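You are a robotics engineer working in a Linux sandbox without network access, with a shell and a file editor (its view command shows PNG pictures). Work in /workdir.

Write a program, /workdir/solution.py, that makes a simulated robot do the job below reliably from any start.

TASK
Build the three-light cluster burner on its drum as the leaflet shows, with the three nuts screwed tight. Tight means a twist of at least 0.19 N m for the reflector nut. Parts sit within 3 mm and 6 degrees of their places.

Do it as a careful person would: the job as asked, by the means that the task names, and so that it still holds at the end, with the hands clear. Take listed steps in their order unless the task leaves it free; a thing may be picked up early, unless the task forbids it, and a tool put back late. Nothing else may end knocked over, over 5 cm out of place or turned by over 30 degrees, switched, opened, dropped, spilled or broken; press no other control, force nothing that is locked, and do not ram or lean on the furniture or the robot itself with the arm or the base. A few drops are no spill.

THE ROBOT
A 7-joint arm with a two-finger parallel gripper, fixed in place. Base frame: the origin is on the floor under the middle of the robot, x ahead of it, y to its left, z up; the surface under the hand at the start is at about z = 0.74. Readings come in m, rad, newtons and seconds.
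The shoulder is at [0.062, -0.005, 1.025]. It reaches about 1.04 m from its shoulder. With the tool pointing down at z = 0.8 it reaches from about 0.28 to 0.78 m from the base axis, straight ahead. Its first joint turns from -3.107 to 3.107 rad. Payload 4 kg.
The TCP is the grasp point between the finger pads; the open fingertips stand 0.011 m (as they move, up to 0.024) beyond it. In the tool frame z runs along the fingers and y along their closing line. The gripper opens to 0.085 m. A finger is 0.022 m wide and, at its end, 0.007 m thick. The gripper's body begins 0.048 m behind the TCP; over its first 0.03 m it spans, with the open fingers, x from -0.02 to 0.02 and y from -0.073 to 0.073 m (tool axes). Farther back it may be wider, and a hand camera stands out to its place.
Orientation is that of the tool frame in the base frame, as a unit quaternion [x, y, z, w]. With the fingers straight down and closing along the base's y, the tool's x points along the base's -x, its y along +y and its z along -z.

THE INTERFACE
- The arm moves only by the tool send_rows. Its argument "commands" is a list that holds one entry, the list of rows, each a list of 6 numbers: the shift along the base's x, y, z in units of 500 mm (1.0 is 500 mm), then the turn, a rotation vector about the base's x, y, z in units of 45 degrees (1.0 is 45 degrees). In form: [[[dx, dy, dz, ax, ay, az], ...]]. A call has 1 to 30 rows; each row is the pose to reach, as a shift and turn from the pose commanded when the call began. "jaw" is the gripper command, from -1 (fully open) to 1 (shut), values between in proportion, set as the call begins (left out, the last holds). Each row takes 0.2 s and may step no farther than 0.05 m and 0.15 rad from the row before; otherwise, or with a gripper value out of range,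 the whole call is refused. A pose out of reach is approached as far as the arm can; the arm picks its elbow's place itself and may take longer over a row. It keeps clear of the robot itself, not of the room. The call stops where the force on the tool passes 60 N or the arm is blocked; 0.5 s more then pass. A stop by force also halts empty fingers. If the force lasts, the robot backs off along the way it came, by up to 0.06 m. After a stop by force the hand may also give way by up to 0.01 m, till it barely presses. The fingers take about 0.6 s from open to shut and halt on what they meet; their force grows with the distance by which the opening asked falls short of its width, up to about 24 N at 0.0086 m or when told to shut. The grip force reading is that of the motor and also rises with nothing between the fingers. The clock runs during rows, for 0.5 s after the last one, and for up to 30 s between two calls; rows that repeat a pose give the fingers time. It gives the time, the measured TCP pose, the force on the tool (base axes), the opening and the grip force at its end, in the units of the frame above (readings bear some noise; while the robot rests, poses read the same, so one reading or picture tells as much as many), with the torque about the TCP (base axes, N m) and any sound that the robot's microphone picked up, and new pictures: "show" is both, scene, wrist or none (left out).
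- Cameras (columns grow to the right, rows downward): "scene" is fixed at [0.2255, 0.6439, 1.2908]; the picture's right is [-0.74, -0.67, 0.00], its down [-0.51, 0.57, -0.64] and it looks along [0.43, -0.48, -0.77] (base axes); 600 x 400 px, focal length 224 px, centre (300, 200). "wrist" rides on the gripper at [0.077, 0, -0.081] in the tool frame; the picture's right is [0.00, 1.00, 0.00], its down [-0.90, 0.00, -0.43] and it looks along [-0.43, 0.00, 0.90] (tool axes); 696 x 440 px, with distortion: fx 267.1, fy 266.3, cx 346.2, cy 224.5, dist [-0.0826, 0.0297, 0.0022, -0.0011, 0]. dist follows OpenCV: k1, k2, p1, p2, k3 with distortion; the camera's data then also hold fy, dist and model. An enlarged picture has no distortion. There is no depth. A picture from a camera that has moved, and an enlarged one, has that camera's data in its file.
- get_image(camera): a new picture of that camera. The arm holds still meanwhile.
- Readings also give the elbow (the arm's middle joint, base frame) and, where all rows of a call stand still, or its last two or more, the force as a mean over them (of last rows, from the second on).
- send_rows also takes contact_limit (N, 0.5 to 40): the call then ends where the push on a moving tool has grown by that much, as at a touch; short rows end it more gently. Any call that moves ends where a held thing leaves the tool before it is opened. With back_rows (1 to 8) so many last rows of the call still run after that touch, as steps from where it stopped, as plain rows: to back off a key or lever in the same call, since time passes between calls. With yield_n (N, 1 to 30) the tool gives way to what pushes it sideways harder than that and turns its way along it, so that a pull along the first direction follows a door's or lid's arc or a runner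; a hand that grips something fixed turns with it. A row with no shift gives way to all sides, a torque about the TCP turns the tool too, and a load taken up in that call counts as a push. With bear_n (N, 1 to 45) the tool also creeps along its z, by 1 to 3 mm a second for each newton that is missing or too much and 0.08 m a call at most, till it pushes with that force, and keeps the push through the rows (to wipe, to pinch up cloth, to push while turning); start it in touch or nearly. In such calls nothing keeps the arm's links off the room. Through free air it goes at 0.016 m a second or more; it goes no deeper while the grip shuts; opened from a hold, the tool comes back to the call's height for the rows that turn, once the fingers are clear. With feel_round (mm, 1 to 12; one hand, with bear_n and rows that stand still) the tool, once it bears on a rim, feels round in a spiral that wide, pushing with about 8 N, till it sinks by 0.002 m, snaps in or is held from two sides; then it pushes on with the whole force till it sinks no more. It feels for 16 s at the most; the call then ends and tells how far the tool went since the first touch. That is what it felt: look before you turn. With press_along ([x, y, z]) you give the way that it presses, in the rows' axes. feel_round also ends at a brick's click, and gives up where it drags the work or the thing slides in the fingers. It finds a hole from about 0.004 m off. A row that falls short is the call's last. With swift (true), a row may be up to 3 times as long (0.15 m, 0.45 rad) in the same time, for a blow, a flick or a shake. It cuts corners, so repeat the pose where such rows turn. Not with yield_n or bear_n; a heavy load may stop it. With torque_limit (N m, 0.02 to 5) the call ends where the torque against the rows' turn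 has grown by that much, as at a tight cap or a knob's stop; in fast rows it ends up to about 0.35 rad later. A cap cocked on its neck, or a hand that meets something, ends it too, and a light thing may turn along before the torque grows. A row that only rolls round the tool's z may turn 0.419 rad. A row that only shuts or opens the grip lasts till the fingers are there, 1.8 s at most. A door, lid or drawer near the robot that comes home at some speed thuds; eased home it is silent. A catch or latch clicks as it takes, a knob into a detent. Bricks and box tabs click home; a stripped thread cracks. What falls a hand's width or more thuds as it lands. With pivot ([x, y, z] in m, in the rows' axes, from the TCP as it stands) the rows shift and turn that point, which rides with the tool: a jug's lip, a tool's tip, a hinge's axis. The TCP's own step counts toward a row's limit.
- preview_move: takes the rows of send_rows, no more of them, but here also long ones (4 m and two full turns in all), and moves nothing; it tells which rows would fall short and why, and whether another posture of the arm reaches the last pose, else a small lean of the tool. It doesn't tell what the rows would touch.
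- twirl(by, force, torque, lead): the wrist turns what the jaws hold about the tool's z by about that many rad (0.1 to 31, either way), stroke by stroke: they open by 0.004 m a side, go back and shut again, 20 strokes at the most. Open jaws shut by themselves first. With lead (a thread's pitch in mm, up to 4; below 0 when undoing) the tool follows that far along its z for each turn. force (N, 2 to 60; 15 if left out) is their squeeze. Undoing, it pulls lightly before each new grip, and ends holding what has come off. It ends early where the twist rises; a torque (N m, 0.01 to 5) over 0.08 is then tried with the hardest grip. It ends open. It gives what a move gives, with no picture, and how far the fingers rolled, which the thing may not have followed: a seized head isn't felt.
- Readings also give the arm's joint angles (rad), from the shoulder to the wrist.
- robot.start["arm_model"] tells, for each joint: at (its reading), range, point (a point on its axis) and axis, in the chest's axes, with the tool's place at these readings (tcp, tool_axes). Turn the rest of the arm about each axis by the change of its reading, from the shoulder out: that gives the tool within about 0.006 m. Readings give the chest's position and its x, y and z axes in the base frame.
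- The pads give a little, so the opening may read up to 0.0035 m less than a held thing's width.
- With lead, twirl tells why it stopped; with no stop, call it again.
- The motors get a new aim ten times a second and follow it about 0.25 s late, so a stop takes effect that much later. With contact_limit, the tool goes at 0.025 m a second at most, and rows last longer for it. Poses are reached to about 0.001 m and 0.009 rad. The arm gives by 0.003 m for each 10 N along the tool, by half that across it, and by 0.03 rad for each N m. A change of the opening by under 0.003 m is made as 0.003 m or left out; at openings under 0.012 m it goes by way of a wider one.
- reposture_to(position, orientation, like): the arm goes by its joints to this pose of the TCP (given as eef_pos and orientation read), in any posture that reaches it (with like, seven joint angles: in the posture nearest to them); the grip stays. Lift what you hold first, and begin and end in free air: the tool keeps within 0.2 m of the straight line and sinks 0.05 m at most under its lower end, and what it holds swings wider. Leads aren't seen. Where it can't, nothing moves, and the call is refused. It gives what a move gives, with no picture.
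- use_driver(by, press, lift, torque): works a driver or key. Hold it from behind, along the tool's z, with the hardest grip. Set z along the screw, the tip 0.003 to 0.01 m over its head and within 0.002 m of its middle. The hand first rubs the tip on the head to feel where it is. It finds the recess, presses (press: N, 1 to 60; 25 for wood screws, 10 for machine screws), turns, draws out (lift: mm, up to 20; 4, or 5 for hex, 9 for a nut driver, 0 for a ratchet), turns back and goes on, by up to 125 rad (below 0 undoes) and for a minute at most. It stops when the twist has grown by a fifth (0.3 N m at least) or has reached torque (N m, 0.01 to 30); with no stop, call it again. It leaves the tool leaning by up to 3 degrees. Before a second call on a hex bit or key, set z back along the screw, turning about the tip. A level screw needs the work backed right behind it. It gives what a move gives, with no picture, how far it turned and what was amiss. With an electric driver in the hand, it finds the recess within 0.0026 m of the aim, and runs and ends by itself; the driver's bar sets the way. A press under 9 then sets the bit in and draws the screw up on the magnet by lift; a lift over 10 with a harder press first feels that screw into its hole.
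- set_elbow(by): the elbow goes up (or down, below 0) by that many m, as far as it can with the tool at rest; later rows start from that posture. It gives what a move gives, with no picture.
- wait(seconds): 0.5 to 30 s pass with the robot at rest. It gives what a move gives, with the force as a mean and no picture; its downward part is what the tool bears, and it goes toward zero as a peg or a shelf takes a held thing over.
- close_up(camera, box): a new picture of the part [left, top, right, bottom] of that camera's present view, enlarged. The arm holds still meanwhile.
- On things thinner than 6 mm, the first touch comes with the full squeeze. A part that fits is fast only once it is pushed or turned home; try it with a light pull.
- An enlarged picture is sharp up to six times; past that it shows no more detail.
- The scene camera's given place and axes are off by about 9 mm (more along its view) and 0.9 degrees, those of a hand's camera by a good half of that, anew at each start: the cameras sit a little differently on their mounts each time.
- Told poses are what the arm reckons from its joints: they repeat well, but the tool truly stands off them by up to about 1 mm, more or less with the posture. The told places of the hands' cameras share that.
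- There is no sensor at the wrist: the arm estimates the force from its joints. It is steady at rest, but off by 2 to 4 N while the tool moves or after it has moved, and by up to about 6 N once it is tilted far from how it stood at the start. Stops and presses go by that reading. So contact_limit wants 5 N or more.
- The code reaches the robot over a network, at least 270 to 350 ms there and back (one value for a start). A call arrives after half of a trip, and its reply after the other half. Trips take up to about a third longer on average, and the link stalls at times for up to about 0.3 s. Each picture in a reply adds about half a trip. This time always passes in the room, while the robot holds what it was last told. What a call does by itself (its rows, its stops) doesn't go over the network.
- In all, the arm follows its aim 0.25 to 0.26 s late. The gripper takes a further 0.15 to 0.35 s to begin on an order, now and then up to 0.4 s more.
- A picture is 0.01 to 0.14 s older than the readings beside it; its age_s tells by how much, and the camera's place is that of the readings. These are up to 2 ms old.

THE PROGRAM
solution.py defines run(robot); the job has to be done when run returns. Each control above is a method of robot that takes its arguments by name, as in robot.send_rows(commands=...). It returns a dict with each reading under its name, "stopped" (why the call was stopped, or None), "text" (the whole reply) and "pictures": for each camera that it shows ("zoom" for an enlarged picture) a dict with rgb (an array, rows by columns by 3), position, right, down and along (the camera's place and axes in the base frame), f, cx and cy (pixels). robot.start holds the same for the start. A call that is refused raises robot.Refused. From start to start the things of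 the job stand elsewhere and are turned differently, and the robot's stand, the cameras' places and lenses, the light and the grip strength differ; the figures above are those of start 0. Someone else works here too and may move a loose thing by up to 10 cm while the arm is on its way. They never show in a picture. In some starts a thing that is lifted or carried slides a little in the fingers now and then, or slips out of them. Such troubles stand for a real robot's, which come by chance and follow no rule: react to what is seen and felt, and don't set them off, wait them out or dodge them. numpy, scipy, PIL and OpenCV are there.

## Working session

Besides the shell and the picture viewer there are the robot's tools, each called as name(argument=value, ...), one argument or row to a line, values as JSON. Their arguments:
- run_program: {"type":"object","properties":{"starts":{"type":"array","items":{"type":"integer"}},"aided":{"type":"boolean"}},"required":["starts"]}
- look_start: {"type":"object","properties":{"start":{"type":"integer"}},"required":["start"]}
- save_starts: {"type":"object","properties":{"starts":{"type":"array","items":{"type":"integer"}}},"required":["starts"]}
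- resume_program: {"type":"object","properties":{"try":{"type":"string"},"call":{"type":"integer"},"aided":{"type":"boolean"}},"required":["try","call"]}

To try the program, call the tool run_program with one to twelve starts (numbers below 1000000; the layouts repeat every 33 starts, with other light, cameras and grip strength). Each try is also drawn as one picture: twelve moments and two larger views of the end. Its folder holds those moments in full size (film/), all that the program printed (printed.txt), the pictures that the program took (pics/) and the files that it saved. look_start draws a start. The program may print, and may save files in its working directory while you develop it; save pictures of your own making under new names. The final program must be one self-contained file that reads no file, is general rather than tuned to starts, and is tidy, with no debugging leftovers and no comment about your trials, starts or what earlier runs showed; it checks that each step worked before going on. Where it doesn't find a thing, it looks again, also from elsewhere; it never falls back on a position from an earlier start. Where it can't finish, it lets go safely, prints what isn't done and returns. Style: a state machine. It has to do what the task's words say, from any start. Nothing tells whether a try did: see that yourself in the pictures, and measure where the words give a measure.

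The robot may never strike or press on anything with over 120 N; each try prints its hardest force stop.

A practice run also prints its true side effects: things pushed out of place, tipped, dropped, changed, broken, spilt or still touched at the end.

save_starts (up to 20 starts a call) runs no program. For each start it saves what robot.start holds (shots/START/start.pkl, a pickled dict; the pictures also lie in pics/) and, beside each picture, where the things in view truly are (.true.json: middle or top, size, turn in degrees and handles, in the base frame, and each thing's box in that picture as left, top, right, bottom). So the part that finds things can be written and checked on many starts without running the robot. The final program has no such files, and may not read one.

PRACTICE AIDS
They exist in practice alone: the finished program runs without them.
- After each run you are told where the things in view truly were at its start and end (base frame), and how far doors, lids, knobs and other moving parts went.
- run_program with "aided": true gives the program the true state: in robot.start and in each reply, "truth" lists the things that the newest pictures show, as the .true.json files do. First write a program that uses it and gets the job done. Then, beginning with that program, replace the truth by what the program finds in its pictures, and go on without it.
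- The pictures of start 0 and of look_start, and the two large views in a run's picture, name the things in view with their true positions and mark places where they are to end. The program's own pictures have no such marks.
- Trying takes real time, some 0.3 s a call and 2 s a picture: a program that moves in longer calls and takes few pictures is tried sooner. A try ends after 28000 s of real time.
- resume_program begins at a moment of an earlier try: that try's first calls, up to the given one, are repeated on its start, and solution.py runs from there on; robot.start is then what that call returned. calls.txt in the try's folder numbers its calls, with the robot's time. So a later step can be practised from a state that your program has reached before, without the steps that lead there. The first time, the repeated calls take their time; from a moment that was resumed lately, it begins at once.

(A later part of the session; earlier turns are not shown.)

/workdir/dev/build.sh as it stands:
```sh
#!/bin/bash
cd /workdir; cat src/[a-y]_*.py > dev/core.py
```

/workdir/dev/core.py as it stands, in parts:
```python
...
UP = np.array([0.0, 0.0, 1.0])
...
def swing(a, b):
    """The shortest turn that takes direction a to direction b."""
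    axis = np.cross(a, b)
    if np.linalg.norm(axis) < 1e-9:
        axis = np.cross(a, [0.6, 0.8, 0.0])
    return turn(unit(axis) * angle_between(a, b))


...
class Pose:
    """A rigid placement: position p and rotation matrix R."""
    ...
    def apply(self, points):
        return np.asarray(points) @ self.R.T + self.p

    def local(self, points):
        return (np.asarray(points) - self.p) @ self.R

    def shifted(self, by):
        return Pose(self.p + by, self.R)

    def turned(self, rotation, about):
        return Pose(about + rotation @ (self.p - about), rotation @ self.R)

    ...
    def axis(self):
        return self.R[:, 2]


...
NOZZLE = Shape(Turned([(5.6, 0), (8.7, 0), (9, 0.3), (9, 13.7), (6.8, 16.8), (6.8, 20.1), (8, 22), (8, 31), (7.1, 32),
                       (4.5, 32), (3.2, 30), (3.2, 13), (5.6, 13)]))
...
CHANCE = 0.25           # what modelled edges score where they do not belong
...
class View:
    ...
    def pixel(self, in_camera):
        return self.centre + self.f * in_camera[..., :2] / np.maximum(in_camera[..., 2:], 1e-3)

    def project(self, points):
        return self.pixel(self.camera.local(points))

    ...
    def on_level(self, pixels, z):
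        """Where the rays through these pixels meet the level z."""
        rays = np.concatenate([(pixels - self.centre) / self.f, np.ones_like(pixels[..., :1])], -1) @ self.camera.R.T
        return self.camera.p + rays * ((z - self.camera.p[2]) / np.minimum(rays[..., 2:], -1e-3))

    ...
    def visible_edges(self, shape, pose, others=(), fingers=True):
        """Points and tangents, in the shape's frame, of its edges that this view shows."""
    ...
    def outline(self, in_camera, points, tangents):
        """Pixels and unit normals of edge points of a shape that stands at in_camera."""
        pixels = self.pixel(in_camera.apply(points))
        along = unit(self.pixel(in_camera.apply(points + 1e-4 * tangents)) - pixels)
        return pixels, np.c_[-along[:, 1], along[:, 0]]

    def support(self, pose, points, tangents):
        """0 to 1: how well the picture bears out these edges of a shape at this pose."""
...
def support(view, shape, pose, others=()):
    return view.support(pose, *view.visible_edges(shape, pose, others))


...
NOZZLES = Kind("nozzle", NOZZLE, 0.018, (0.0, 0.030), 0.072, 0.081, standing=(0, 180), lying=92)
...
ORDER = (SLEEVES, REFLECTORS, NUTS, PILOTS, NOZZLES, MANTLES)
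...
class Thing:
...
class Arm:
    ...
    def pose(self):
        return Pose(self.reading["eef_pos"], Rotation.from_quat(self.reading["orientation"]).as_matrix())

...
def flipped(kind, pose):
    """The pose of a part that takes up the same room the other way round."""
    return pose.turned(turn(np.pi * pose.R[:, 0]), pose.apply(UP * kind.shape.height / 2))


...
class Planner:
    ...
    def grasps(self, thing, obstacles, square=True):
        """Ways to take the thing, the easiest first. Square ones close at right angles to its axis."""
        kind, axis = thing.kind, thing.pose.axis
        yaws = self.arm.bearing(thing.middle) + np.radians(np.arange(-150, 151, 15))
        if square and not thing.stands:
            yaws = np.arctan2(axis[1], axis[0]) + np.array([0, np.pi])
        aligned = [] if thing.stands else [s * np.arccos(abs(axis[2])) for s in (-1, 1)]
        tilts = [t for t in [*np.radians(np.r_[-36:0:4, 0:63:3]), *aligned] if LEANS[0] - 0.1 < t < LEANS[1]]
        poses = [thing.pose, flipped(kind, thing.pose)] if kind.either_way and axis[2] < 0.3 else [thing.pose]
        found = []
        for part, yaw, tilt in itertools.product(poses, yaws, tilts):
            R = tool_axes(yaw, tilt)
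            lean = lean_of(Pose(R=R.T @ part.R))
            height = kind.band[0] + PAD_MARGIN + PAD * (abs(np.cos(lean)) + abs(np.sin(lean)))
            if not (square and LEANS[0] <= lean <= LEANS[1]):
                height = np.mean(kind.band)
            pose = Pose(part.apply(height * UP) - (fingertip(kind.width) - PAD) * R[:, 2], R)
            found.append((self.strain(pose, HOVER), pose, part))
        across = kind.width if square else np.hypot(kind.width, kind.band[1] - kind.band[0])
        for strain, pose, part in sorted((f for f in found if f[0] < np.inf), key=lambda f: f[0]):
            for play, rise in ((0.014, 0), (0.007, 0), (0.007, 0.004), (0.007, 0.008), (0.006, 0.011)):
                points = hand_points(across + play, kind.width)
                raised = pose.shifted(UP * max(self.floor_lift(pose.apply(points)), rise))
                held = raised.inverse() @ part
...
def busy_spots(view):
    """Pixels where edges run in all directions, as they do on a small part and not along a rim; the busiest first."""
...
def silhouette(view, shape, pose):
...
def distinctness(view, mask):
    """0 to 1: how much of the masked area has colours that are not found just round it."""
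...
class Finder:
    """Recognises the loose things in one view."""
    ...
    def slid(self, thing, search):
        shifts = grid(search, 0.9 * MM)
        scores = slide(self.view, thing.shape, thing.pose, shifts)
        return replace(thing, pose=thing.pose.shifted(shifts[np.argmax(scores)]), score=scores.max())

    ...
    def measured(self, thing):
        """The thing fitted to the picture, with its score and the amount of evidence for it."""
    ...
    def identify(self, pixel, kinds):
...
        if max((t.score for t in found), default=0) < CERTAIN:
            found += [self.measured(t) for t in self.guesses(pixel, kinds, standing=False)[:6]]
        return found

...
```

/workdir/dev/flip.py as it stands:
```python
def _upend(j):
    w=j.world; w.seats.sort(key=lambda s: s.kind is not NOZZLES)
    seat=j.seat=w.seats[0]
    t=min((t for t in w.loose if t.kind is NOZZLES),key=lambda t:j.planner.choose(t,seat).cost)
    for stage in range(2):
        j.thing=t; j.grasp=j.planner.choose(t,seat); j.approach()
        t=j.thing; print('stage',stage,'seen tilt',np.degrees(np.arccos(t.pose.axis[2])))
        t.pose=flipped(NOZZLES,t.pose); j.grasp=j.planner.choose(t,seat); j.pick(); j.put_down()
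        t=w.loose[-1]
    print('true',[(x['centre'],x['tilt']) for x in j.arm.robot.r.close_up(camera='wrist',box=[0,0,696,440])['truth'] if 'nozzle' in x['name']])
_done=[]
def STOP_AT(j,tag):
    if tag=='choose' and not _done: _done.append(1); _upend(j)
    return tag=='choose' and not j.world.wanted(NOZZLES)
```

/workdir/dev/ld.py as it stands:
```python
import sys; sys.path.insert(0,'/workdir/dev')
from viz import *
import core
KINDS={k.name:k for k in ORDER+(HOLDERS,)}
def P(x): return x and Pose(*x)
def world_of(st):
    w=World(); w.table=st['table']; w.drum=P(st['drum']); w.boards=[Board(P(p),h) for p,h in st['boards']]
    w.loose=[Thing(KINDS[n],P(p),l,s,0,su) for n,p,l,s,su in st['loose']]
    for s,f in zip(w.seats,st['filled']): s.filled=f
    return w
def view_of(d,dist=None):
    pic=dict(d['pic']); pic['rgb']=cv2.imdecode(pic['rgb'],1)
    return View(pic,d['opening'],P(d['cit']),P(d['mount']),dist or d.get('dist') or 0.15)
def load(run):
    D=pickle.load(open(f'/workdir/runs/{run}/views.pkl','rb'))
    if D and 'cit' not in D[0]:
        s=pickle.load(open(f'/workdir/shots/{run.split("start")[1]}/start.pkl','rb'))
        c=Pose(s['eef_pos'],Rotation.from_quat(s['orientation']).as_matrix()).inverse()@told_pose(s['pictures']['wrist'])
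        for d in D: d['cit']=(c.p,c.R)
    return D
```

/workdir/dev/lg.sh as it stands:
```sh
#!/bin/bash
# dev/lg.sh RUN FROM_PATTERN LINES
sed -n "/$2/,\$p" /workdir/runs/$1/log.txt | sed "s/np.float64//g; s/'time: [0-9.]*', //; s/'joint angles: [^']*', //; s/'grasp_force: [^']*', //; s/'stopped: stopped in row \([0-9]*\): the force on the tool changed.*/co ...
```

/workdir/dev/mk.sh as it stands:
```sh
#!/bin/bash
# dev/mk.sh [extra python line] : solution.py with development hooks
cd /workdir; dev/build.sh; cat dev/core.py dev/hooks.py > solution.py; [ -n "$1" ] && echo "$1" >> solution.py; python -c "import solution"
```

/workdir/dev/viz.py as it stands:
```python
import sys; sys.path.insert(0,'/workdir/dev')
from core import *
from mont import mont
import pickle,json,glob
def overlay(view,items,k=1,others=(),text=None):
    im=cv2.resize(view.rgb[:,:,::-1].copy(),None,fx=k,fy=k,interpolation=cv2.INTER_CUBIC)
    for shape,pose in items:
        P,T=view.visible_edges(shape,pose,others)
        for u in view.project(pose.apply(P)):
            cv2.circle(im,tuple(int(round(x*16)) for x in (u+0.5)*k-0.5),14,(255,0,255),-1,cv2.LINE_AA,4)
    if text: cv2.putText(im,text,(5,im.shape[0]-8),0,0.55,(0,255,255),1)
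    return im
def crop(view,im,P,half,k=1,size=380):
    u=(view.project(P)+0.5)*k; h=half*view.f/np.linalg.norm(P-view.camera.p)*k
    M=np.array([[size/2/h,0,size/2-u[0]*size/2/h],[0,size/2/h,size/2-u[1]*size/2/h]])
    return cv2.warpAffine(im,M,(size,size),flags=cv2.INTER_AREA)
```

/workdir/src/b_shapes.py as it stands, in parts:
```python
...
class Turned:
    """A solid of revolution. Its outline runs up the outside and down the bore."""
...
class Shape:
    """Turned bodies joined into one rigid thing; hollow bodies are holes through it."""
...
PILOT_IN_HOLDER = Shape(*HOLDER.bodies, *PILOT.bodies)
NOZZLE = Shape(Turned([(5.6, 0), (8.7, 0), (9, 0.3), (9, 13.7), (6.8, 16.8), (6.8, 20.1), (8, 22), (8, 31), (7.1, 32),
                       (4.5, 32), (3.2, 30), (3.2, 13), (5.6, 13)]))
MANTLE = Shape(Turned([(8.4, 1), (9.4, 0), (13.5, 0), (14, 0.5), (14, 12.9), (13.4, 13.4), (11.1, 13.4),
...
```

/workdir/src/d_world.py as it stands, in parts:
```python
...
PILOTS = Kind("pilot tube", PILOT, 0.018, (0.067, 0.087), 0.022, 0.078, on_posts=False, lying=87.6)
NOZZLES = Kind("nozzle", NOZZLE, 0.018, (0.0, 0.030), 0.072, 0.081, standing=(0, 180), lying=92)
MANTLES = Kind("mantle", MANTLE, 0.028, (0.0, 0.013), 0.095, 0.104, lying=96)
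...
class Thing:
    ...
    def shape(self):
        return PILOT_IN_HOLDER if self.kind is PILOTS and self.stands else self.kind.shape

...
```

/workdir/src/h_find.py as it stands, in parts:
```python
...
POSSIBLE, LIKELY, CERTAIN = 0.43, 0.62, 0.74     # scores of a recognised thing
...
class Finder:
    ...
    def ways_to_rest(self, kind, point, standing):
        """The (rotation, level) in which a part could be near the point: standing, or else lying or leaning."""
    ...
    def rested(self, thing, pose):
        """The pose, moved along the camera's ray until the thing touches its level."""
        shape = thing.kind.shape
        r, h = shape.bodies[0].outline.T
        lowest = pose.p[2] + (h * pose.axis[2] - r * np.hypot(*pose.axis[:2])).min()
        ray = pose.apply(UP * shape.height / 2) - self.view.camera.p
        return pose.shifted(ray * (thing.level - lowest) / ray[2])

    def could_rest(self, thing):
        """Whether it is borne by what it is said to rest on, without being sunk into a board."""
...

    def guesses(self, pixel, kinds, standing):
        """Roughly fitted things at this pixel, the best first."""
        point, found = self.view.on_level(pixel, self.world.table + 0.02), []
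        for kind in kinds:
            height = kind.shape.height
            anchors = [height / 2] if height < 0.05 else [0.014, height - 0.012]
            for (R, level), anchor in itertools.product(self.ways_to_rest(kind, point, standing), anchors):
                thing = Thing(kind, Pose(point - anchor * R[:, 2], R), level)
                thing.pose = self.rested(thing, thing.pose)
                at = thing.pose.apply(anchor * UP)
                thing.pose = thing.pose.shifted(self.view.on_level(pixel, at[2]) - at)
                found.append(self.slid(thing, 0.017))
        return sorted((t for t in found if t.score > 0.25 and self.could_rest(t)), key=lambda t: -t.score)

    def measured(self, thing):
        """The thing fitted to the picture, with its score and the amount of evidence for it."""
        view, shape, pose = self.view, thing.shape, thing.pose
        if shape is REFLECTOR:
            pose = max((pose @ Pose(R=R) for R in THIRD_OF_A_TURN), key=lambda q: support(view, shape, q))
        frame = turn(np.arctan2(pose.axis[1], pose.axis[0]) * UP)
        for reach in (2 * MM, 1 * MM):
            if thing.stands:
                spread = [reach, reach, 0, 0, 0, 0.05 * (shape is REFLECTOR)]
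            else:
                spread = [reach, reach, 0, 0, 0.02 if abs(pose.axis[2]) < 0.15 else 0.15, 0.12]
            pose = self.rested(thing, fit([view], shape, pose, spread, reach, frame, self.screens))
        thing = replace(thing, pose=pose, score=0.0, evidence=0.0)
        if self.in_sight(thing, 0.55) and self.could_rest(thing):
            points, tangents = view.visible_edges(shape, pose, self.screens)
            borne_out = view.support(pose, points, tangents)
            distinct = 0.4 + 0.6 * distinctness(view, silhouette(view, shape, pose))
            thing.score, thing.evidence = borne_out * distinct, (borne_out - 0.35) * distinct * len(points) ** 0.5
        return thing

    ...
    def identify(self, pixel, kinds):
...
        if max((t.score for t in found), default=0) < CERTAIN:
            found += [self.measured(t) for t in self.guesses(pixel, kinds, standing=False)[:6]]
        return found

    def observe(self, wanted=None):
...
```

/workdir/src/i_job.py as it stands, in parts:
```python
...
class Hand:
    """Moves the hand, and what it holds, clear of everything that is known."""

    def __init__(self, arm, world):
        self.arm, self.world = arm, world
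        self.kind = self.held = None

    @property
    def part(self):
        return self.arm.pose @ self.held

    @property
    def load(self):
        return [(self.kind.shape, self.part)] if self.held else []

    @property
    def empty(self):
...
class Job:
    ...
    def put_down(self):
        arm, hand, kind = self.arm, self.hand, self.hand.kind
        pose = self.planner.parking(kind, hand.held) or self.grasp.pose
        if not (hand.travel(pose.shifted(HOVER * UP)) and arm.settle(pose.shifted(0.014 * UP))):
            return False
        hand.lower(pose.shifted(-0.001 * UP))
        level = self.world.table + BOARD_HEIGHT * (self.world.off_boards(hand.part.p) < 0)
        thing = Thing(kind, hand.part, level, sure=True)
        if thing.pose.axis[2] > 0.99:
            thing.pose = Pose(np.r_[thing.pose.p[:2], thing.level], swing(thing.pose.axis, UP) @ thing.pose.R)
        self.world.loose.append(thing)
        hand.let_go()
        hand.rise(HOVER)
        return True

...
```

```bash
cd /workdir; for s in 40 48 51 43; do dev/lg.sh 026_start$s "^choose" 16 260; echo; done; cd dev; cat > n4.py <<'EOF'
from ld import *
ims=[]
for run in ['026_start40','026_start48','026_start51','026_start43']:
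    D=[d for d in load(run) if d['tag']=='choose']; d=D[1]; v=view_of(d); q=P(d['state']['thing'][1])
    t=min((t for t in d['truth'] if 'nozzle' in t['name']),key=lambda t:np.linalg.norm(t['centre']-q.p))
    print(run,np.round(q.apply(UP*0.016),3),t['centre'],t['tilt'])
    ims.append(cv2.resize(overlay(v,[(NOZZLE,q)]),(696,440)))
cv2.imwrite('/workdir/m.png',np.vstack([np.hstack(ims[:2]),np.hstack(ims[2:])]))
EOF
python n4.py
```

```text
choose n 43 t79 [0.7, 0.6, 0.0, 1.4, -0.1, 1.1, -1.6] 
   observe 1s gone 1 [('nozzle', [466, 174, 766], '', 0.74, '')] [-0.1, -0.3, 0.0]
   lower {'step': 0.004} short -0.5 xy [-0.6, 0.5] F [0.5, -0.8, 1.7]
   lower {} short -0.3 xy [0.3, 0.1] F [0.2, -0.8, 1.3]
   untangle ([1.3, 1.2, 0.9, 1.5, 0.1, 1.1, -2.1], 't145') ([0.4, 0.0, 0.2, 2.0, -0.0, 0.4, 0.0], 't155')
   observe 1s gone 1 [] []
   RETRY a part is not where it was
   lower {'step': 0.004} short 0.2 xy [0.3, -0.6] F [-1.1, -0.4, 1.2]

choose n 42 t74 [1.0, 0.9, 0.7, 1.1, -0.6, 1.4, -1.3] 
   observe 1s gone 1 [('nozzle', [584, 209, 766], '', 0.71, '')] [0.2, -0.3, 0.0]
   lower {'step': 0.004} short 0.3 xy [0.3, -0.1] F [0.0, -0.8, 3.0]
   lower {} short -0.7 xy [0.0, -0.1] F [1.1, 1.2, 0.8]
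   observe 3s gone 3 [('nut', [491, 131, 756], '', 0.66, ''), ('nut', [497, 213, 756], '', 0.65, ''), ('nozzle', [574, 172, 759], 'tilt93', 0.6, '?')] [4.3, 2.1, -5.6]
   RETRY a part is not where it was
   lower {'step': 0.004} short 0.2 xy [0.0, 0.5] F [2.4, -1.0, 0.6]

choose n 43 t79 [1.0, 1.0, 0.9, 0.9, -0.8, 1.6, -1.3] 
   observe 1s gone 1 [('nozzle', [492, 134, 766], '', 0.75, '')] [0.3, -0.3, 0.0]
   lower {'step': 0.004} short -0.5 xy [-0.3, 0.3] F [-0.3, -0.8, 0.0]
   lower {} short -0.4 xy [0.4, -0.4] F [-1.0, -3.6, -1.3]
   untangle ([1.8, 1.6, 1.5, 1.6, -0.6, 1.0, -1.3], 't145') ([0.7, 0.0, 0.1, 2.0, -0.0, 0.4, 0.0], 't159')
   observe 1s gone 1 [('nozzle', [497, 268, 759], 'tilt93', 0.55, '?')] [1.7, -1.9, -6.2]
   RETRY a part is not where it was
   lower {'step': 0.004} short -0.1 xy [-0.4, -0.0] F [-1.7, -2.2, 0.1]

choose n 44 t90 [1.0, 0.8, 0.8, 1.3, -0.6, 1.3, -1.3] 
   observe 1s gone 2 [('nozzle', [554, 171, 767], '', 0.77, ''), ('nozzle', [533, 112, 767], '', 0.75, '')] [0.7, 0.1, -0.0]
   lower {'step': 0.004} short 0.1 xy [0.1, -0.0] F [0.9, -0.2, 0.7]
   lower {} short -0.2 xy [-0.0, -0.4] F [-1.7, -0.2, -0.1]
   observe 2s gone 1 [('nozzle', [598, 90, 760], 'tilt94', 0.71, '')] [2.9, -3.7, -6.4]
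   lower {'step': 0.004} short -0.1 xy [-1.0, 0.1] F [0.1, 0.2, -0.7]
   lower {} short 0.9 xy [-0.1, 0.3] F [0.2, 0.7, 2.3]
approach n 73 t185  
   observe 3s gone 1 [('nozzle', [364, 82, 767], '', 0.66, '')] [0.0, -0.3, 0.0]
pick n 75 t189 [0.4, 0.4, 0.2, 2.2, -0.2, 0.5, 0.2] nozzle at [363.8, 81.8, 766.7] lean -0 tilt 0 open 32 cost 0.1
   lower {'step': 0.004} short 0.4 xy [-0.0, 0.4] F [1.4, -0.1, -1.4]
carry n 82 t206  
   locate_held ([0.1, 0.3, 0.0], [-0.0, 0.2, 0.0], (0.63), 'open', 17.9)
   locate_burner ([0.1, -0.1, 0.0], -0.1, 0.76)
insert n 84 t209 [0.7, 0.8, 0.1, 1.3, -0.1, 1.1, 0.1] 
   call 89 send_rows {'contact_limit': 7} | ['force: [0.9, -0.5, 1.4]', 'opening: 0.0179', "joints allow a turn about the tool's z of: [3.665, -3.491]", "stopped in row 7: the force on the tool changed by as much as was asked; the commanded pose now lies on th

026_start40 [0.495 0.12  0.765] [0.494, 0.116, 0.759] 94
026_start48 [0.57  0.17  0.765] [0.575, 0.172, 0.759] 94
026_start51 [0.495 0.27  0.765] [0.498, 0.267, 0.759] 94
026_start43 [0.595 0.094 0.766] [0.598, 0.091, 0.759] 93
```

View /workdir/m.png

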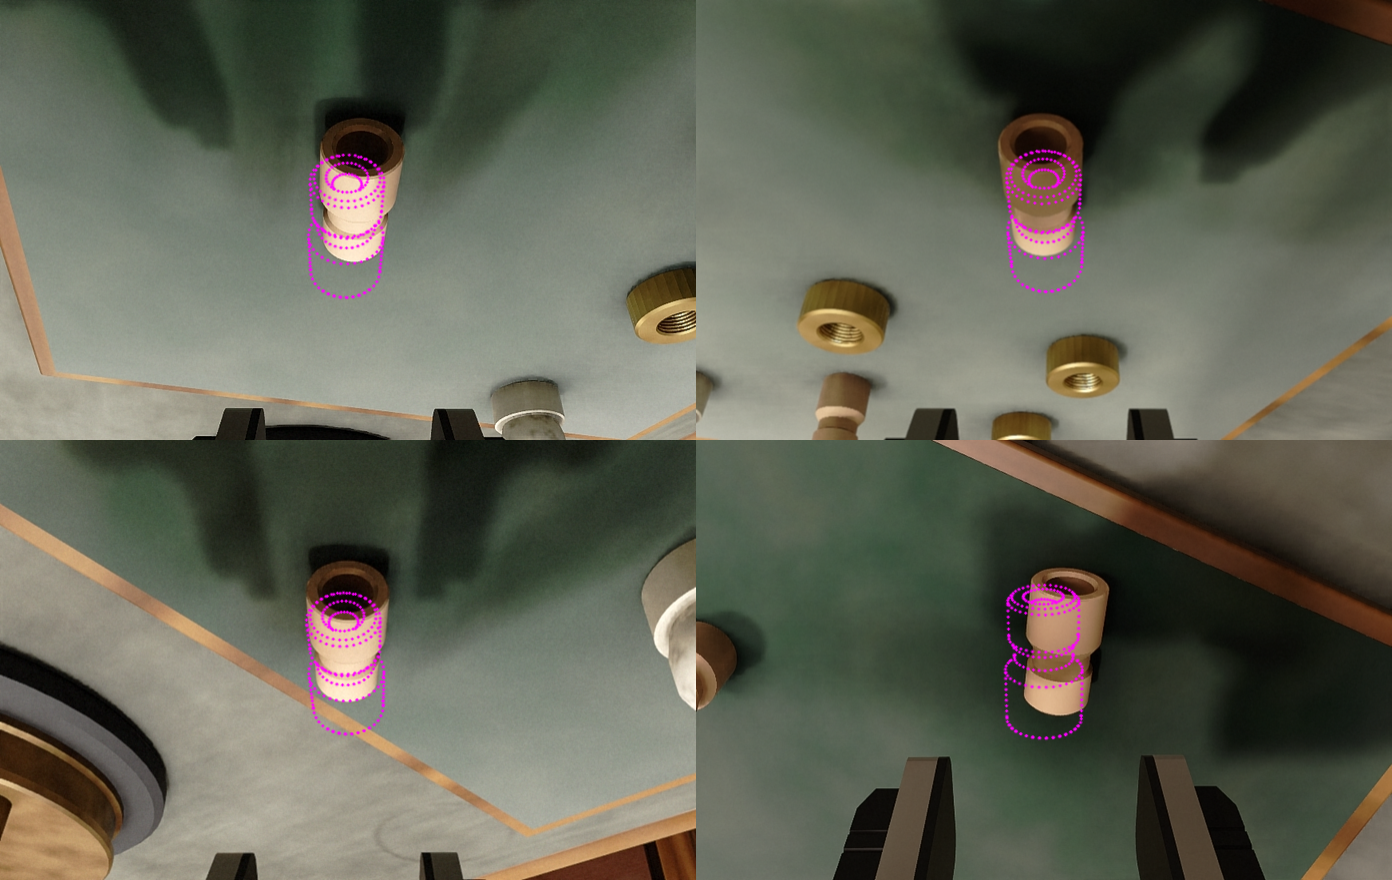

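```bash
cd /workdir/dev; cat > n5.py <<'EOF'
from ld import *
ims=[]
for run in ['026_start40','026_start48','026_start51','026_start43']:
    D=[d for d in load(run) if d['tag']=='choose']; d=D[1]; q=P(d['state']['thing'][1]); w=world_of(d['state'])
    t=min((t for t in d['truth'] if 'nozzle' in t['name']),key=lambda t:np.linalg.norm(t['centre']-q.p)); c=np.array(t['centre'])
    v=view_of(d,view_of(d).camera.local(c)[2]); f=Finder(v,w); px=v.project(c)
    sp=[p for p in busy_spots(v) if np.linalg.norm(p-px)<0.03*v.scale]
    print(run,'scale',v.scale,'spots',[np.round((p-px)/v.scale*1e3).tolist() for p in sp])
    best=None
    for p in sp:
        r=f.identify(p.astype(float),list(ORDER))
        print('   ',[(x.kind.name[:4],round(np.degrees(np.arccos(x.pose.axis[2]))),round(x.score,2)) for x in r])
    th=Thing(NOZZLES,flipped(NOZZLES,q),w.table+0.01); th.pose=th.pose.shifted(c-th.middle); th=f.measured(f.slid(th,0.004)); th=f.measured(th)
    pts,tg=v.visible_edges(NOZZLE,th.pose); print('   ref',round(th.score,2),'sup %.2f dist %.2f'%(v.support(th.pose,pts,tg),distinctness(v,silhouette(v,NOZZLE,th.pose))),np.degrees(np.arccos(th.pose.axis[2])))
    ims+=[crop(v,v.rgb[:,:,::-1].copy(),c,0.022,size=450),crop(v,overlay(v,[(NOZZLE,th.pose)]),c,0.022,size=450)]
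cv2.imwrite('/workdir/m.png',np.vstack([np.hstack(ims[:4]),np.hstack(ims[4:])]))
EOF
python n5.py
```

```text
026_start40 scale 4204.837560124254 spots [[-5.0, -13.0]]
    [('spac', 0, 0.2), ('nut', 0, 0.18), ('nozz', 0, 0.0), ('nozz', 180, 0.0), ('mant', 0, 0.1), ('pilo', 87, 0.0), ('pilo', 89, 0.0), ('nut', 90, 0.25), ('spac', 90, 0.37), ('spac', 88, 0.41), ('pilo', 86, 0.0)]
   ref 0.62 sup 0.62 dist 1.00 92.63698696005332
026_start48 scale 4270.092037713262 spots [[6.0, -8.0]]
    [('spac', 0, 0.18), ('nozz', 0, 0.0), ('nut', 0, 0.18), ('nozz', 180, 0.21), ('spac', 91, 0.44), ('spac', 91, 0.45), ('pilo', 89, 0.0), ('nozz', 93, 0.6), ('pilo', 86, 0.0), ('nut', 90, 0.25)]
   ref 0.6 sup 0.60 dist 1.00 92.5096119947078
026_start51 scale 4214.810910685989 spots [[7.0, -10.0]]
    [('spac', 0, 0.22), ('nut', 0, 0.2), ('nozz', 180, 0.13), ('nozz', 0, 0.0), ('mant', 0, 0.14), ('pilo', 86, 0.0), ('spac', 88, 0.39), ('spac', 89, 0.41), ('spac', 89, 0.38), ('nozz', 93, 0.52), ('spac', 91, 0.21)]
   ref 0.53 sup 0.57 dist 0.88 92.2480710318808
026_start43 scale 4158.030716313365 spots [[8.0, -7.0], [-0.0, 10.0]]
    [('nozz', 180, 0.22), ('spac', 0, 0.19), ('nozz', 0, 0.21), ('nut', 0, 0.17), ('mant', 0, 0.2), ('spac', 90, 0.37), ('nozz', 94, 0.71), ('spac', 90, 0.38), ('nut', 91, 0.15), ('nozz', 94, 0.71), ('spac', 93, 0.17)]
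    [('nozz', 180, 0.21), ('spac', 0, 0.2), ('nozz', 0, 0.22), ('mant', 0, 0.19), ('nut', 0, 0.17), ('nozz', 94, 0.71), ('spac', 89, 0.37), ('spac', 92, 0.26), ('nozz', 90, 0.39), ('nozz', 94, 0.71), ('spac', 90, 0.37)]
   ref 0.7 sup 0.70 dist 1.00 93.72020500952908
```

View /workdir/m.png

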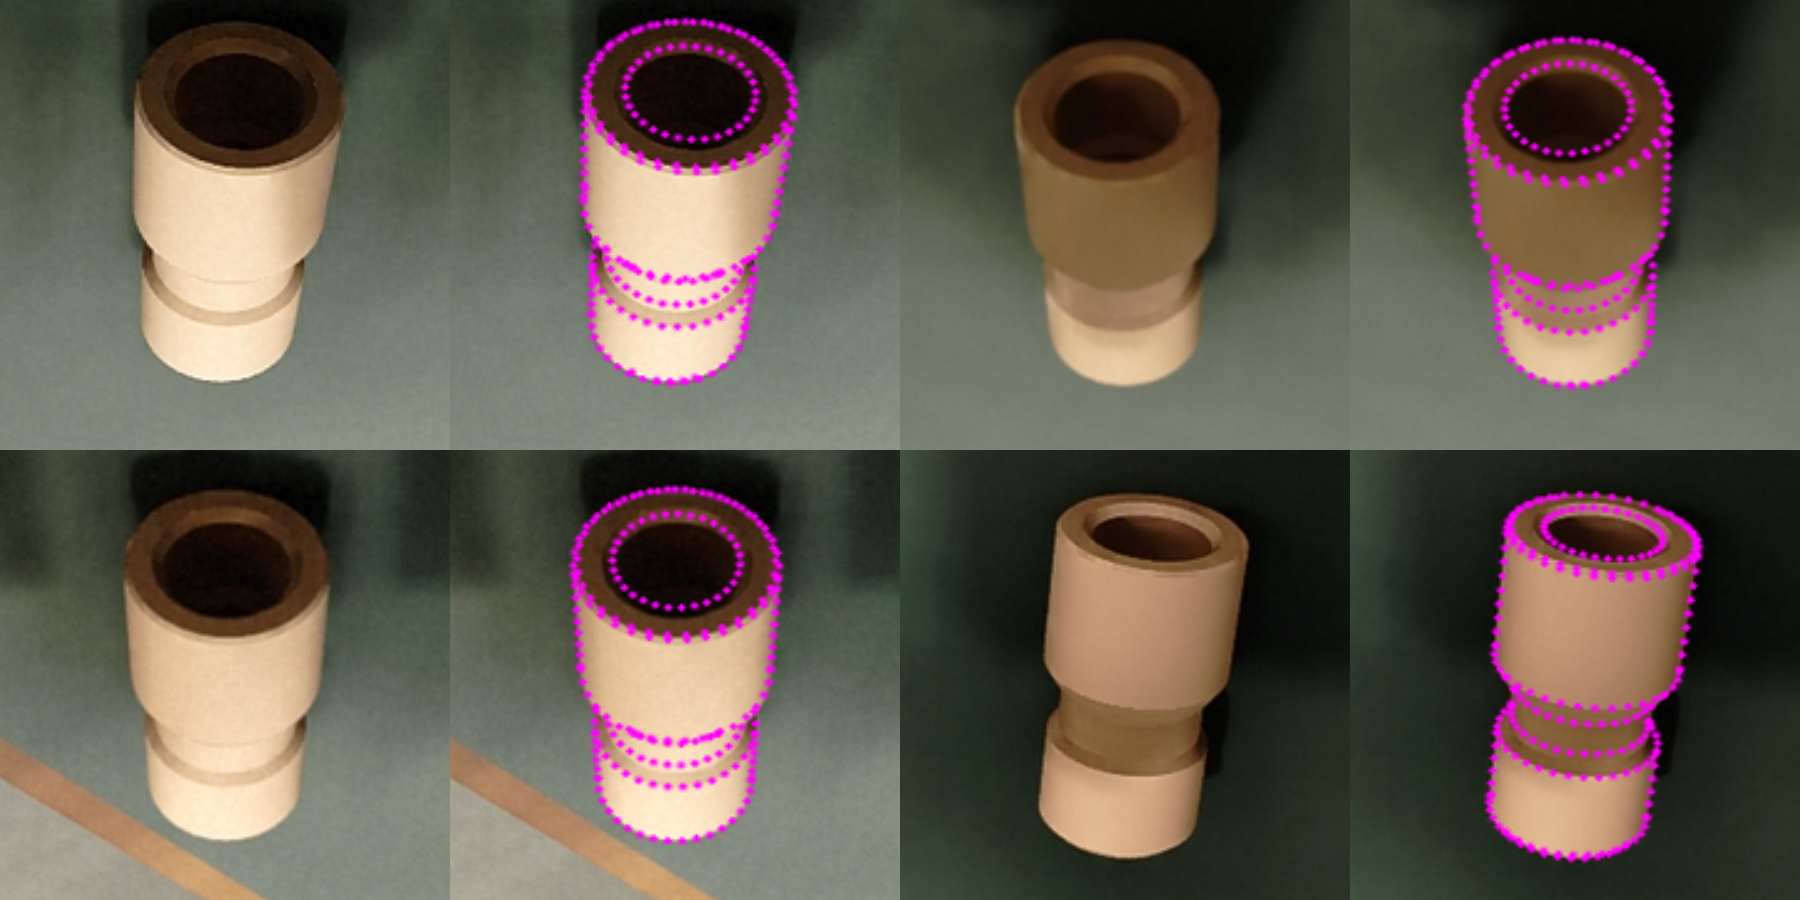

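```bash
cd /workdir; python - <<'EOF'
def sub(p,*pairs):
    s=open(p).read()
    for a,b in pairs:
        assert s.count(a)==1,(p,a,s.count(a))
        s=s.replace(a,b)
    open(p,'w').write(s)
sub('src/b_shapes.py',('''NOZZLE = Shape(Turned([(5.6, 0), (8.7, 0), (9, 0.3), (9, 13.7), (6.8, 16.8), (6.8, 20.1), (8, 22), (8, 31), (7.1, 32),
                       (4.5, 32), (3.2, 30), (3.2, 13), (5.6, 13)]))''',
'''NOZZLE = Shape(Turned([(5.6, 1), (6.5, 0), (8.6, 0), (9, 0.4), (9, 13.7), (6.8, 16.8), (6.8, 20.1), (8, 22), (8, 31),
                       (7.1, 32), (4.5, 32), (3.2, 30), (3.2, 13), (5.6, 13)]))'''))
sub('src/d_world.py',('lying=92)','lying=93.4)'),
('''    @property
    def stands(self):''','''    def float_height(self, pose):
        """How far it would be above its level at this pose."""
        r, h = self.kind.shape.bodies[0].outline.T
        return pose.p[2] + (h * pose.axis[2] - r * np.hypot(*pose.axis[:2])).min() - self.level

    @property
    def stands(self):'''))
sub('src/h_find.py',('''        shape = thing.kind.shape
        r, h = shape.bodies[0].outline.T
        lowest = pose.p[2] + (h * pose.axis[2] - r * np.hypot(*pose.axis[:2])).min()
        ray = pose.apply(UP * shape.height / 2) - self.view.camera.p
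        return pose.shifted(ray * (thing.level - lowest) / ray[2])
''','''        ray = pose.apply(UP * thing.kind.shape.height / 2) - self.view.camera.p
        return pose.shifted(-ray * thing.float_height(pose) / ray[2])
'''),
('''    def guesses(self, pixel, kinds, standing):
        """Roughly fitted things at this pixel, the best first."""
        point, found = self.view.on_level(pixel, self.world.table + 0.02), []
        for kind in kinds:
            height = kind.shape.height
            anchors = [height / 2] if height < 0.05 else [0.014, height - 0.012]
            for (R, level), anchor in itertools.product(self.ways_to_rest(kind, point, standing), anchors):
                thing = Thing(kind, Pose(point - anchor * R[:, 2], R), level)
                thing.pose = self.rested(thing, thing.pose)
                at = thing.pose.apply(anchor * UP)
                thing.pose = thing.pose.shifted(self.view.on_level(pixel, at[2]) - at)
                found.append(self.slid(thing, 0.017))
        return sorted((t for t in found if t.score > 0.25 and self.could_rest(t)), key=lambda t: -t.score)
''','''    def guesses(self, pixel, kind, standing):
        """The best few roughly fitted parts of this kind at the pixel."""
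        point, found = self.view.on_level(pixel, self.world.table + 0.02), []
        height = kind.shape.height
        anchors = [height / 2] if height < 0.03 else [0.011, height - 0.011]
        for (R, level), anchor in itertools.product(self.ways_to_rest(kind, point, standing), anchors):
            thing = Thing(kind, Pose(point - anchor * R[:, 2], R), level)
            thing.pose = self.rested(thing, thing.pose)
            at = thing.pose.apply(anchor * UP)
            thing.pose = thing.pose.shifted(self.view.on_level(pixel, at[2]) - at)
            found.append(self.slid(thing, 0.017))
        return sorted((t for t in found if t.score > CHANCE and self.could_rest(t)), key=lambda t: -t.score)[:3]
'''),
('''        found = [self.measured(t) for t in self.guesses(pixel, kinds, standing=True)[:5]]
        if max((t.score for t in found), default=0) < CERTAIN:
            found += [self.measured(t) for t in self.guesses(pixel, kinds, standing=False)[:6]]
        return found
''','''        found = []
        for standing in (True, False):
            if max((t.score for t in found), default=0) < CERTAIN:
                guesses = sorted((t for kind in kinds for t in self.guesses(pixel, kind, standing)), key=lambda t: -t.score)
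                found += [self.measured(t) for t in guesses[:10]]
        return found
'''))
sub('src/i_job.py',('''        if thing.pose.axis[2] > 0.99:
            thing.pose = Pose(np.r_[thing.pose.p[:2], thing.level], swing(thing.pose.axis, UP) @ thing.pose.R)
''','''        if thing.stands:
            thing.pose = thing.pose.turned(swing(thing.pose.axis, UP * thing.pose.axis[2]), thing.middle)
        thing.pose = thing.pose.shifted(-thing.float_height(thing.pose) * UP)
'''))
sub('dev/flip.py',('''        t=w.loose[-1]
''','''        t=w.loose[-1]
        if stage==0: t.pose=flipped(NOZZLES,t.pose)
'''))
EOF
dev/mk.sh "$(cat dev/flip.py)"; cd dev; time python n5.py | cut -c1-330
```

```text
026_start40 scale 4204.837560124254 spots [[-5.0, -13.0]]
    [('spac', 0, 0.2), ('nozz', 0, 0.0), ('nut', 0, 0.18), ('nozz', 180, 0.17), ('nozz', 0, 0.0), ('mant', 0, 0.13), ('pilo', 87, 0.0), ('pilo', 88, 0.0), ('nozz', 94, 0.67), ('nut', 90, 0.25), ('spac', 90, 0.37), ('spac', 88, 0.41), ('pilo', 87, 0.0), ('spac', 90, 0.35), ('mant', 94, 0.19), ('nut', 89, 0.3)]
   ref 0.68 sup 0.68 dist 1.00 93.55247646493576
026_start48 scale 4270.092037713262 spots [[6.0, -8.0]]
    [('spac', 0, 0.18), ('nozz', 0, 0.0), ('nozz', 180, 0.13), ('nozz', 180, 0.13), ('nut', 0, 0.18), ('nozz', 93, 0.65), ('spac', 91, 0.44), ('pilo', 89, 0.0), ('nozz', 93, 0.65), ('spac', 91, 0.45), ('pilo', 88, 0.0), ('pilo', 87, 0.0), ('nut', 90, 0.25), ('spac', 87, 0.39), ('nozz', 93, 0.65)]
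   ref 0.64 sup 0.64 dist 1.00 93.2658845401271
026_start51 scale 4214.810910685989 spots [[7.0, -10.0]]
    [('spac', 0, 0.22), ('nut', 0, 0.2), ('nozz', 180, 0.16), ('nozz', 0, 0.19), ('nozz', 0, 0.19), ('mant', 0, 0.17), ('mant', 0, 0.08), ('pilo', 0, 0.0), ('pilo', 0, 0.0), ('nozz', 93, 0.62), ('spac', 88, 0.39), ('pilo', 86, 0.0), ('spac', 89, 0.41), ('spac', 89, 0.38), ('pilo', 89, 0.0), ('nozz', 90, 0.29), ('nut', 90, 0.22),
   ref 0.62 sup 0.65 dist 0.92 93.17000984799027
026_start43 scale 4158.030716313365 spots [[8.0, -7.0], [-0.0, 10.0]]
    [('spac', 0, 0.19), ('nozz', 180, 0.2), ('nozz', 180, 0.2), ('mant', 0, 0.2), ('nozz', 0, 0.21), ('nut', 0, 0.17), ('mant', 0, 0.2), ('pilo', 0, 0.15), ('nozz', 93, 0.74), ('spac', 90, 0.37), ('nozz', 93, 0.74), ('spac', 90, 0.38), ('nozz', 93, 0.74), ('nut', 91, 0.15), ('spac', 93, 0.17), ('nut', 91, 0.24), ('pilo', 88, 0.0
    [('spac', 0, 0.2), ('nozz', 0, 0.21), ('nozz', 180, 0.2), ('nozz', 0, 0.22), ('mant', 0, 0.2), ('nut', 0, 0.17), ('mant', 0, 0.2), ('pilo', 0, 0.14), ('pilo', 0, 0.14), ('nozz', 93, 0.74), ('nozz', 93, 0.74), ('spac', 89, 0.37), ('spac', 92, 0.26), ('nozz', 91, 0.39), ('spac', 90, 0.37), ('nut', 91, 0.28), ('nut', 91, 0.18),
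   ref 0.74 sup 0.74 dist 1.00 93.26609164353611
real	0m4.702s
user	0m4.829s
sys	0m0.073s
```

```bash
cd /workdir; sed -i 's/key=lambda t: -t.score)\[:3\]$/key=lambda t: -t.score)[:4]/; s/guesses\[:10\]/guesses[:12]/' src/h_find.py; grep -n "\[:4\]\|\[:12\]" src/h_find.py; dev/mk.sh "$(cat dev/flip.py)"
```

```text
142:        return sorted((t for t in found if t.score > CHANCE and self.could_rest(t)), key=lambda t: -t.score)[:4]
178:                found += [self.measured(t) for t in guesses[:12]]
```

run_program(
  starts=[40,48,51],
  aided=true,
)

```text
start 40: the program crashed; ended at 171 s after 67 calls; force stops 0; side effects: cl nozzle0 is still touched; picture: runs/027_start40/film.png
truly, at the start (base frame, m): cluster drum middle [0.452, 0.369, 0.78], turned -84.0 degrees; spacer sleeve middle [0.351, 0.728, 0.76], turned 22.0 degrees; clay nozzle middle [0.466, 0.174, 0.766], turned -72.0 degrees; round mantle middle [0.388, 0.216, 0.77], turned -121.0 degrees; spacer sleeve middle [0.327, 0.687, 0.76], turned 123.0 degrees; clay nozzle middle [0.415, 0.078, 0.766], turned 22.0 degrees; round mantle middle [0.335, 0.046, 0.77], turned -60.0 degrees; spacer sleeve middle [0.36, 0.597, 0.76], turned -136.0 degrees; clay nozzle middle [0.379, 0.031, 0.766], turned 104.0 degrees; round mantle middle [0.573, 0.073, 0.77], turned 121.0 degrees; enamel reflector middle [0.512, 0.544, 0.762], turned 5.0 degrees; pilot tube middle [0.499, 0.723, 0.797], turned -84.0 degrees; reflector nut middle [0.31, 0.126, 0.756], turned -9.0 degrees; reflector nut middle [0.383, 0.137, 0.756], turned 8.0 degrees; reflector nut middle [0.44, -0.004, 0.756], turned -39.0 degrees; cluster burner parts board middle [0.445, 0.12, 0.745], turned -90.0 degrees
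truly, at the end (base frame, m): cluster drum middle [0.452, 0.369, 0.78], turned -84.0 degrees; spacer sleeve middle [0.351, 0.728, 0.76], turned 22.0 degrees; clay nozzle middle [0.495, 0.119, 0.759], turned -169.0 degrees; round mantle middle [0.388, 0.216, 0.77], turned -121.0 degrees; spacer sleeve middle [0.327, 0.687, 0.76], turned 123.0 degrees; clay nozzle middle [0.415, 0.078, 0.766], turned 22.0 degrees; round mantle middle [0.335, 0.046, 0.77], turned -60.0 degrees; spacer sleeve middle [0.36, 0.597, 0.76], turned -136.0 degrees; clay nozzle middle [0.379, 0.031, 0.766], turned 104.0 degrees; round mantle middle [0.573, 0.073, 0.77], turned 121.0 degrees; enamel reflector middle [0.512, 0.544, 0.762], turned 5.0 degrees; pilot tube middle [0.499, 0.723, 0.797], turned -84.0 degrees; reflector nut middle [0.31, 0.126, 0.756], turned -9.0 degrees; reflector nut middle [0.383, 0.137, 0.756], turned 8.0 degrees; reflector nut middle [0.44, -0.004, 0.756], turned -39.0 degrees; cluster burner parts board middle [0.445, 0.12, 0.745], turned -90.0 degrees
stage 0 seen tilt 0.0
nozzle: a part is not where it was
stage 1 seen tilt 90.22173153367054
Traceback (most recent call last):
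  File "solution.py", line 1848, in run
    if STOP_AT(j,R.tag): break
       ~~~~~~~^^^^^^^^^
  File "solution.py", line 1865, in STOP_AT
    if tag=='choose' and not _done: _done.append(1); _upend(j)
                                                     ~~~~~~^^^
  File "solution.py", line 1859, in _upend
    t.pose=flipped(NOZZLES,t.pose); j.grasp=j.planner.choose(t,seat); j.pick(); j.put_down()
                                                                      ~~~~~~^^
  File "solution.py", line 1561, in pick
    self.world.loose.remove(thing)
    ~~~~~~~~~~~~~~~~~~~~~~~^^^^^^^
ValueError: list.remove(x): x not in list

start 48: the program ran to its end; ended at 758 s after 379 calls; force stops 0; side effects: none; picture: runs/027_start48/film.png
truly, at the start (base frame, m): cluster drum middle [0.503, 0.409, 0.78], turned -82.0 degrees; spacer sleeve middle [0.42, 0.788, 0.76], turned 56.0 degrees; clay nozzle middle [0.44, 0.21, 0.766], turned 168.0 degrees; round mantle middle [0.538, 0.278, 0.77], turned 83.0 degrees; spacer sleeve middle [0.39, 0.661, 0.76], turned -128.0 degrees; clay nozzle middle [0.373, 0.144, 0.766], turned 105.0 degrees; round mantle middle [0.423, 0.274, 0.77], turned 16.0 degrees; spacer sleeve middle [0.377, 0.617, 0.76], turned -110.0 degrees; clay nozzle middle [0.584, 0.208, 0.766], turned -54.0 degrees; round mantle middle [0.581, 0.038, 0.77], turned -34.0 degrees; enamel reflector middle [0.541, 0.629, 0.762], turned -126.0 degrees; pilot tube middle [0.526, 0.793, 0.797], turned -88.0 degrees; reflector nut middle [0.491, 0.131, 0.756], turned -72.0 degrees; reflector nut middle [0.424, 0.135, 0.756], turned 90.0 degrees; reflector nut middle [0.498, 0.213, 0.756], turned -126.0 degrees; cluster burner parts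 board middle [0.495, 0.17, 0.745], turned -90.0 degrees
truly, at the end (base frame, m): cluster drum middle [0.503, 0.409, 0.78], turned -82.0 degrees; spacer sleeve middle [0.42, 0.788, 0.76], turned 56.0 degrees; clay nozzle middle [0.471, 0.445, 0.828], turned 151.0 degrees; round mantle middle [0.538, 0.278, 0.77], turned 83.0 degrees; spacer sleeve middle [0.39, 0.661, 0.76], turned -128.0 degrees; clay nozzle middle [0.545, 0.415, 0.828], turned 124.0 degrees; round mantle middle [0.423, 0.274, 0.77], turned 16.0 degrees; spacer sleeve middle [0.377, 0.617, 0.76], turned -110.0 degrees; clay nozzle middle [0.596, 0.145, 0.759], turned -76.0 degrees; round mantle middle [0.581, 0.038, 0.77], turned -34.0 degrees; enamel reflector middle [0.541, 0.629, 0.762], turned -126.0 degrees; pilot tube middle [0.526, 0.793, 0.797], turned -88.0 degrees; reflector nut middle [0.491, 0.131, 0.756], turned -72.0 degrees; reflector nut middle [0.424, 0.135, 0.756], turned 90.0 degrees; reflector nut middle [0.498, 0.213, 0.756], turned -126.0 degrees; cluster burner parts board middle [0.495, 0.17, 0.745], turned -90.0 degrees
stage 0 seen tilt 0.0
stage 1 seen tilt 93.02142198172476
true [([0.44, 0.21, 0.766], 0), ([0.373, 0.144, 0.766], 0), ([0.595, 0.146, 0.766], 180)]
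nozzle: a nozzle was put down for now
nozzle: a nozzle was put down for now
nozzle: a nozzle was put down for now
nozzle: a nozzle was put down for now
nozzle: a nozzle was put down for now
nozzle: a nozzle was put down for now
nozzle: a nozzle was put down for now
nozzle: a nozzle was put down for now
nozzle: a nozzle was put down for now
nozzle: a nozzle was put down for now
nozzle: a nozzle was put down for now
nozzle: a nozzle was put down for now
nozzle: a nozzle was put down for now
nozzle: a nozzle was put down for now
nozzle: a nozzle was put down for now
nozzle: a nozzle was put down for now
Stopped: a nozzle was put down for now. Not fitted: 3 x spacer sleeve, 1 x reflector, 3 x nut, 1 x pilot tube, 1 x nozzle, 3 x mantle.

start 51: the program ran to its end; ended at 376 s after 156 calls; force stops 0; side effects: none; picture: runs/027_start51/film.png
truly, at the start (base frame, m): cluster drum middle [0.535, 0.43, 0.78], turned 54.0 degrees; spacer sleeve middle [0.468, 0.809, 0.76], turned -77.0 degrees; clay nozzle middle [0.537, 0.195, 0.766], turned 7.0 degrees; round mantle middle [0.374, 0.1, 0.77], turned 178.0 degrees; spacer sleeve middle [0.379, 0.584, 0.76], turned 60.0 degrees; clay nozzle middle [0.493, 0.134, 0.766], turned -145.0 degrees; round mantle middle [0.448, 0.2, 0.77], turned 17.0 degrees; spacer sleeve middle [0.358, 0.811, 0.76], turned 3.0 degrees; clay nozzle middle [0.419, 0.05, 0.766], turned -9.0 degrees; round mantle middle [0.541, 0.063, 0.77], turned -20.0 degrees; enamel reflector middle [0.535, 0.65, 0.762], turned -90.0 degrees; pilot tube middle [0.535, 0.785, 0.797], turned -90.0 degrees; reflector nut middle [0.376, 0.155, 0.756], turned 81.0 degrees; reflector nut middle [0.38, 0.198, 0.756], turned 83.0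 degrees; reflector nut middle [0.441, 0.144, 0.756], turned 110.0 degrees; cluster burner parts board middle [0.495, 0.17, 0.745], turned -90.0 degrees
truly, at the end (base frame, m): cluster drum middle [0.535, 0.43, 0.78], turned 54.0 degrees; spacer sleeve middle [0.468, 0.809, 0.76], turned -77.0 degrees; clay nozzle middle [0.5, 0.456, 0.828], turned 31.0 degrees; round mantle middle [0.374, 0.1, 0.77], turned 178.0 degrees; spacer sleeve middle [0.379, 0.584, 0.76], turned 60.0 degrees; clay nozzle middle [0.533, 0.383, 0.828], turned -25.0 degrees; round mantle middle [0.448, 0.2, 0.77], turned 17.0 degrees; spacer sleeve middle [0.358, 0.811, 0.76], turned 3.0 degrees; clay nozzle middle [0.58, 0.448, 0.828], turned 28.0 degrees; round mantle middle [0.541, 0.063, 0.77], turned -20.0 degrees; enamel reflector middle [0.535, 0.65, 0.762], turned -90.0 degrees; pilot tube middle [0.535, 0.785, 0.797], turned -90.0 degrees; reflector nut middle [0.376, 0.155, 0.756], turned 81.0 degrees; reflector nut middle [0.38, 0.198, 0.756], turned 83.0 degrees; reflector nut middle [0.441, 0.144, 0.756], turned 110.0 degrees; cluster burner parts board middle [0.495, 0.17, 0.745], turned -90.0 degrees
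stage 0 seen tilt 0.0
stage 1 seen tilt 93.8522911358597
true [([0.537, 0.195, 0.766], 0), ([0.42, 0.27, 0.766], 180), ([0.419, 0.05, 0.766], 0)]
nozzle: a nozzle was put down for now
```

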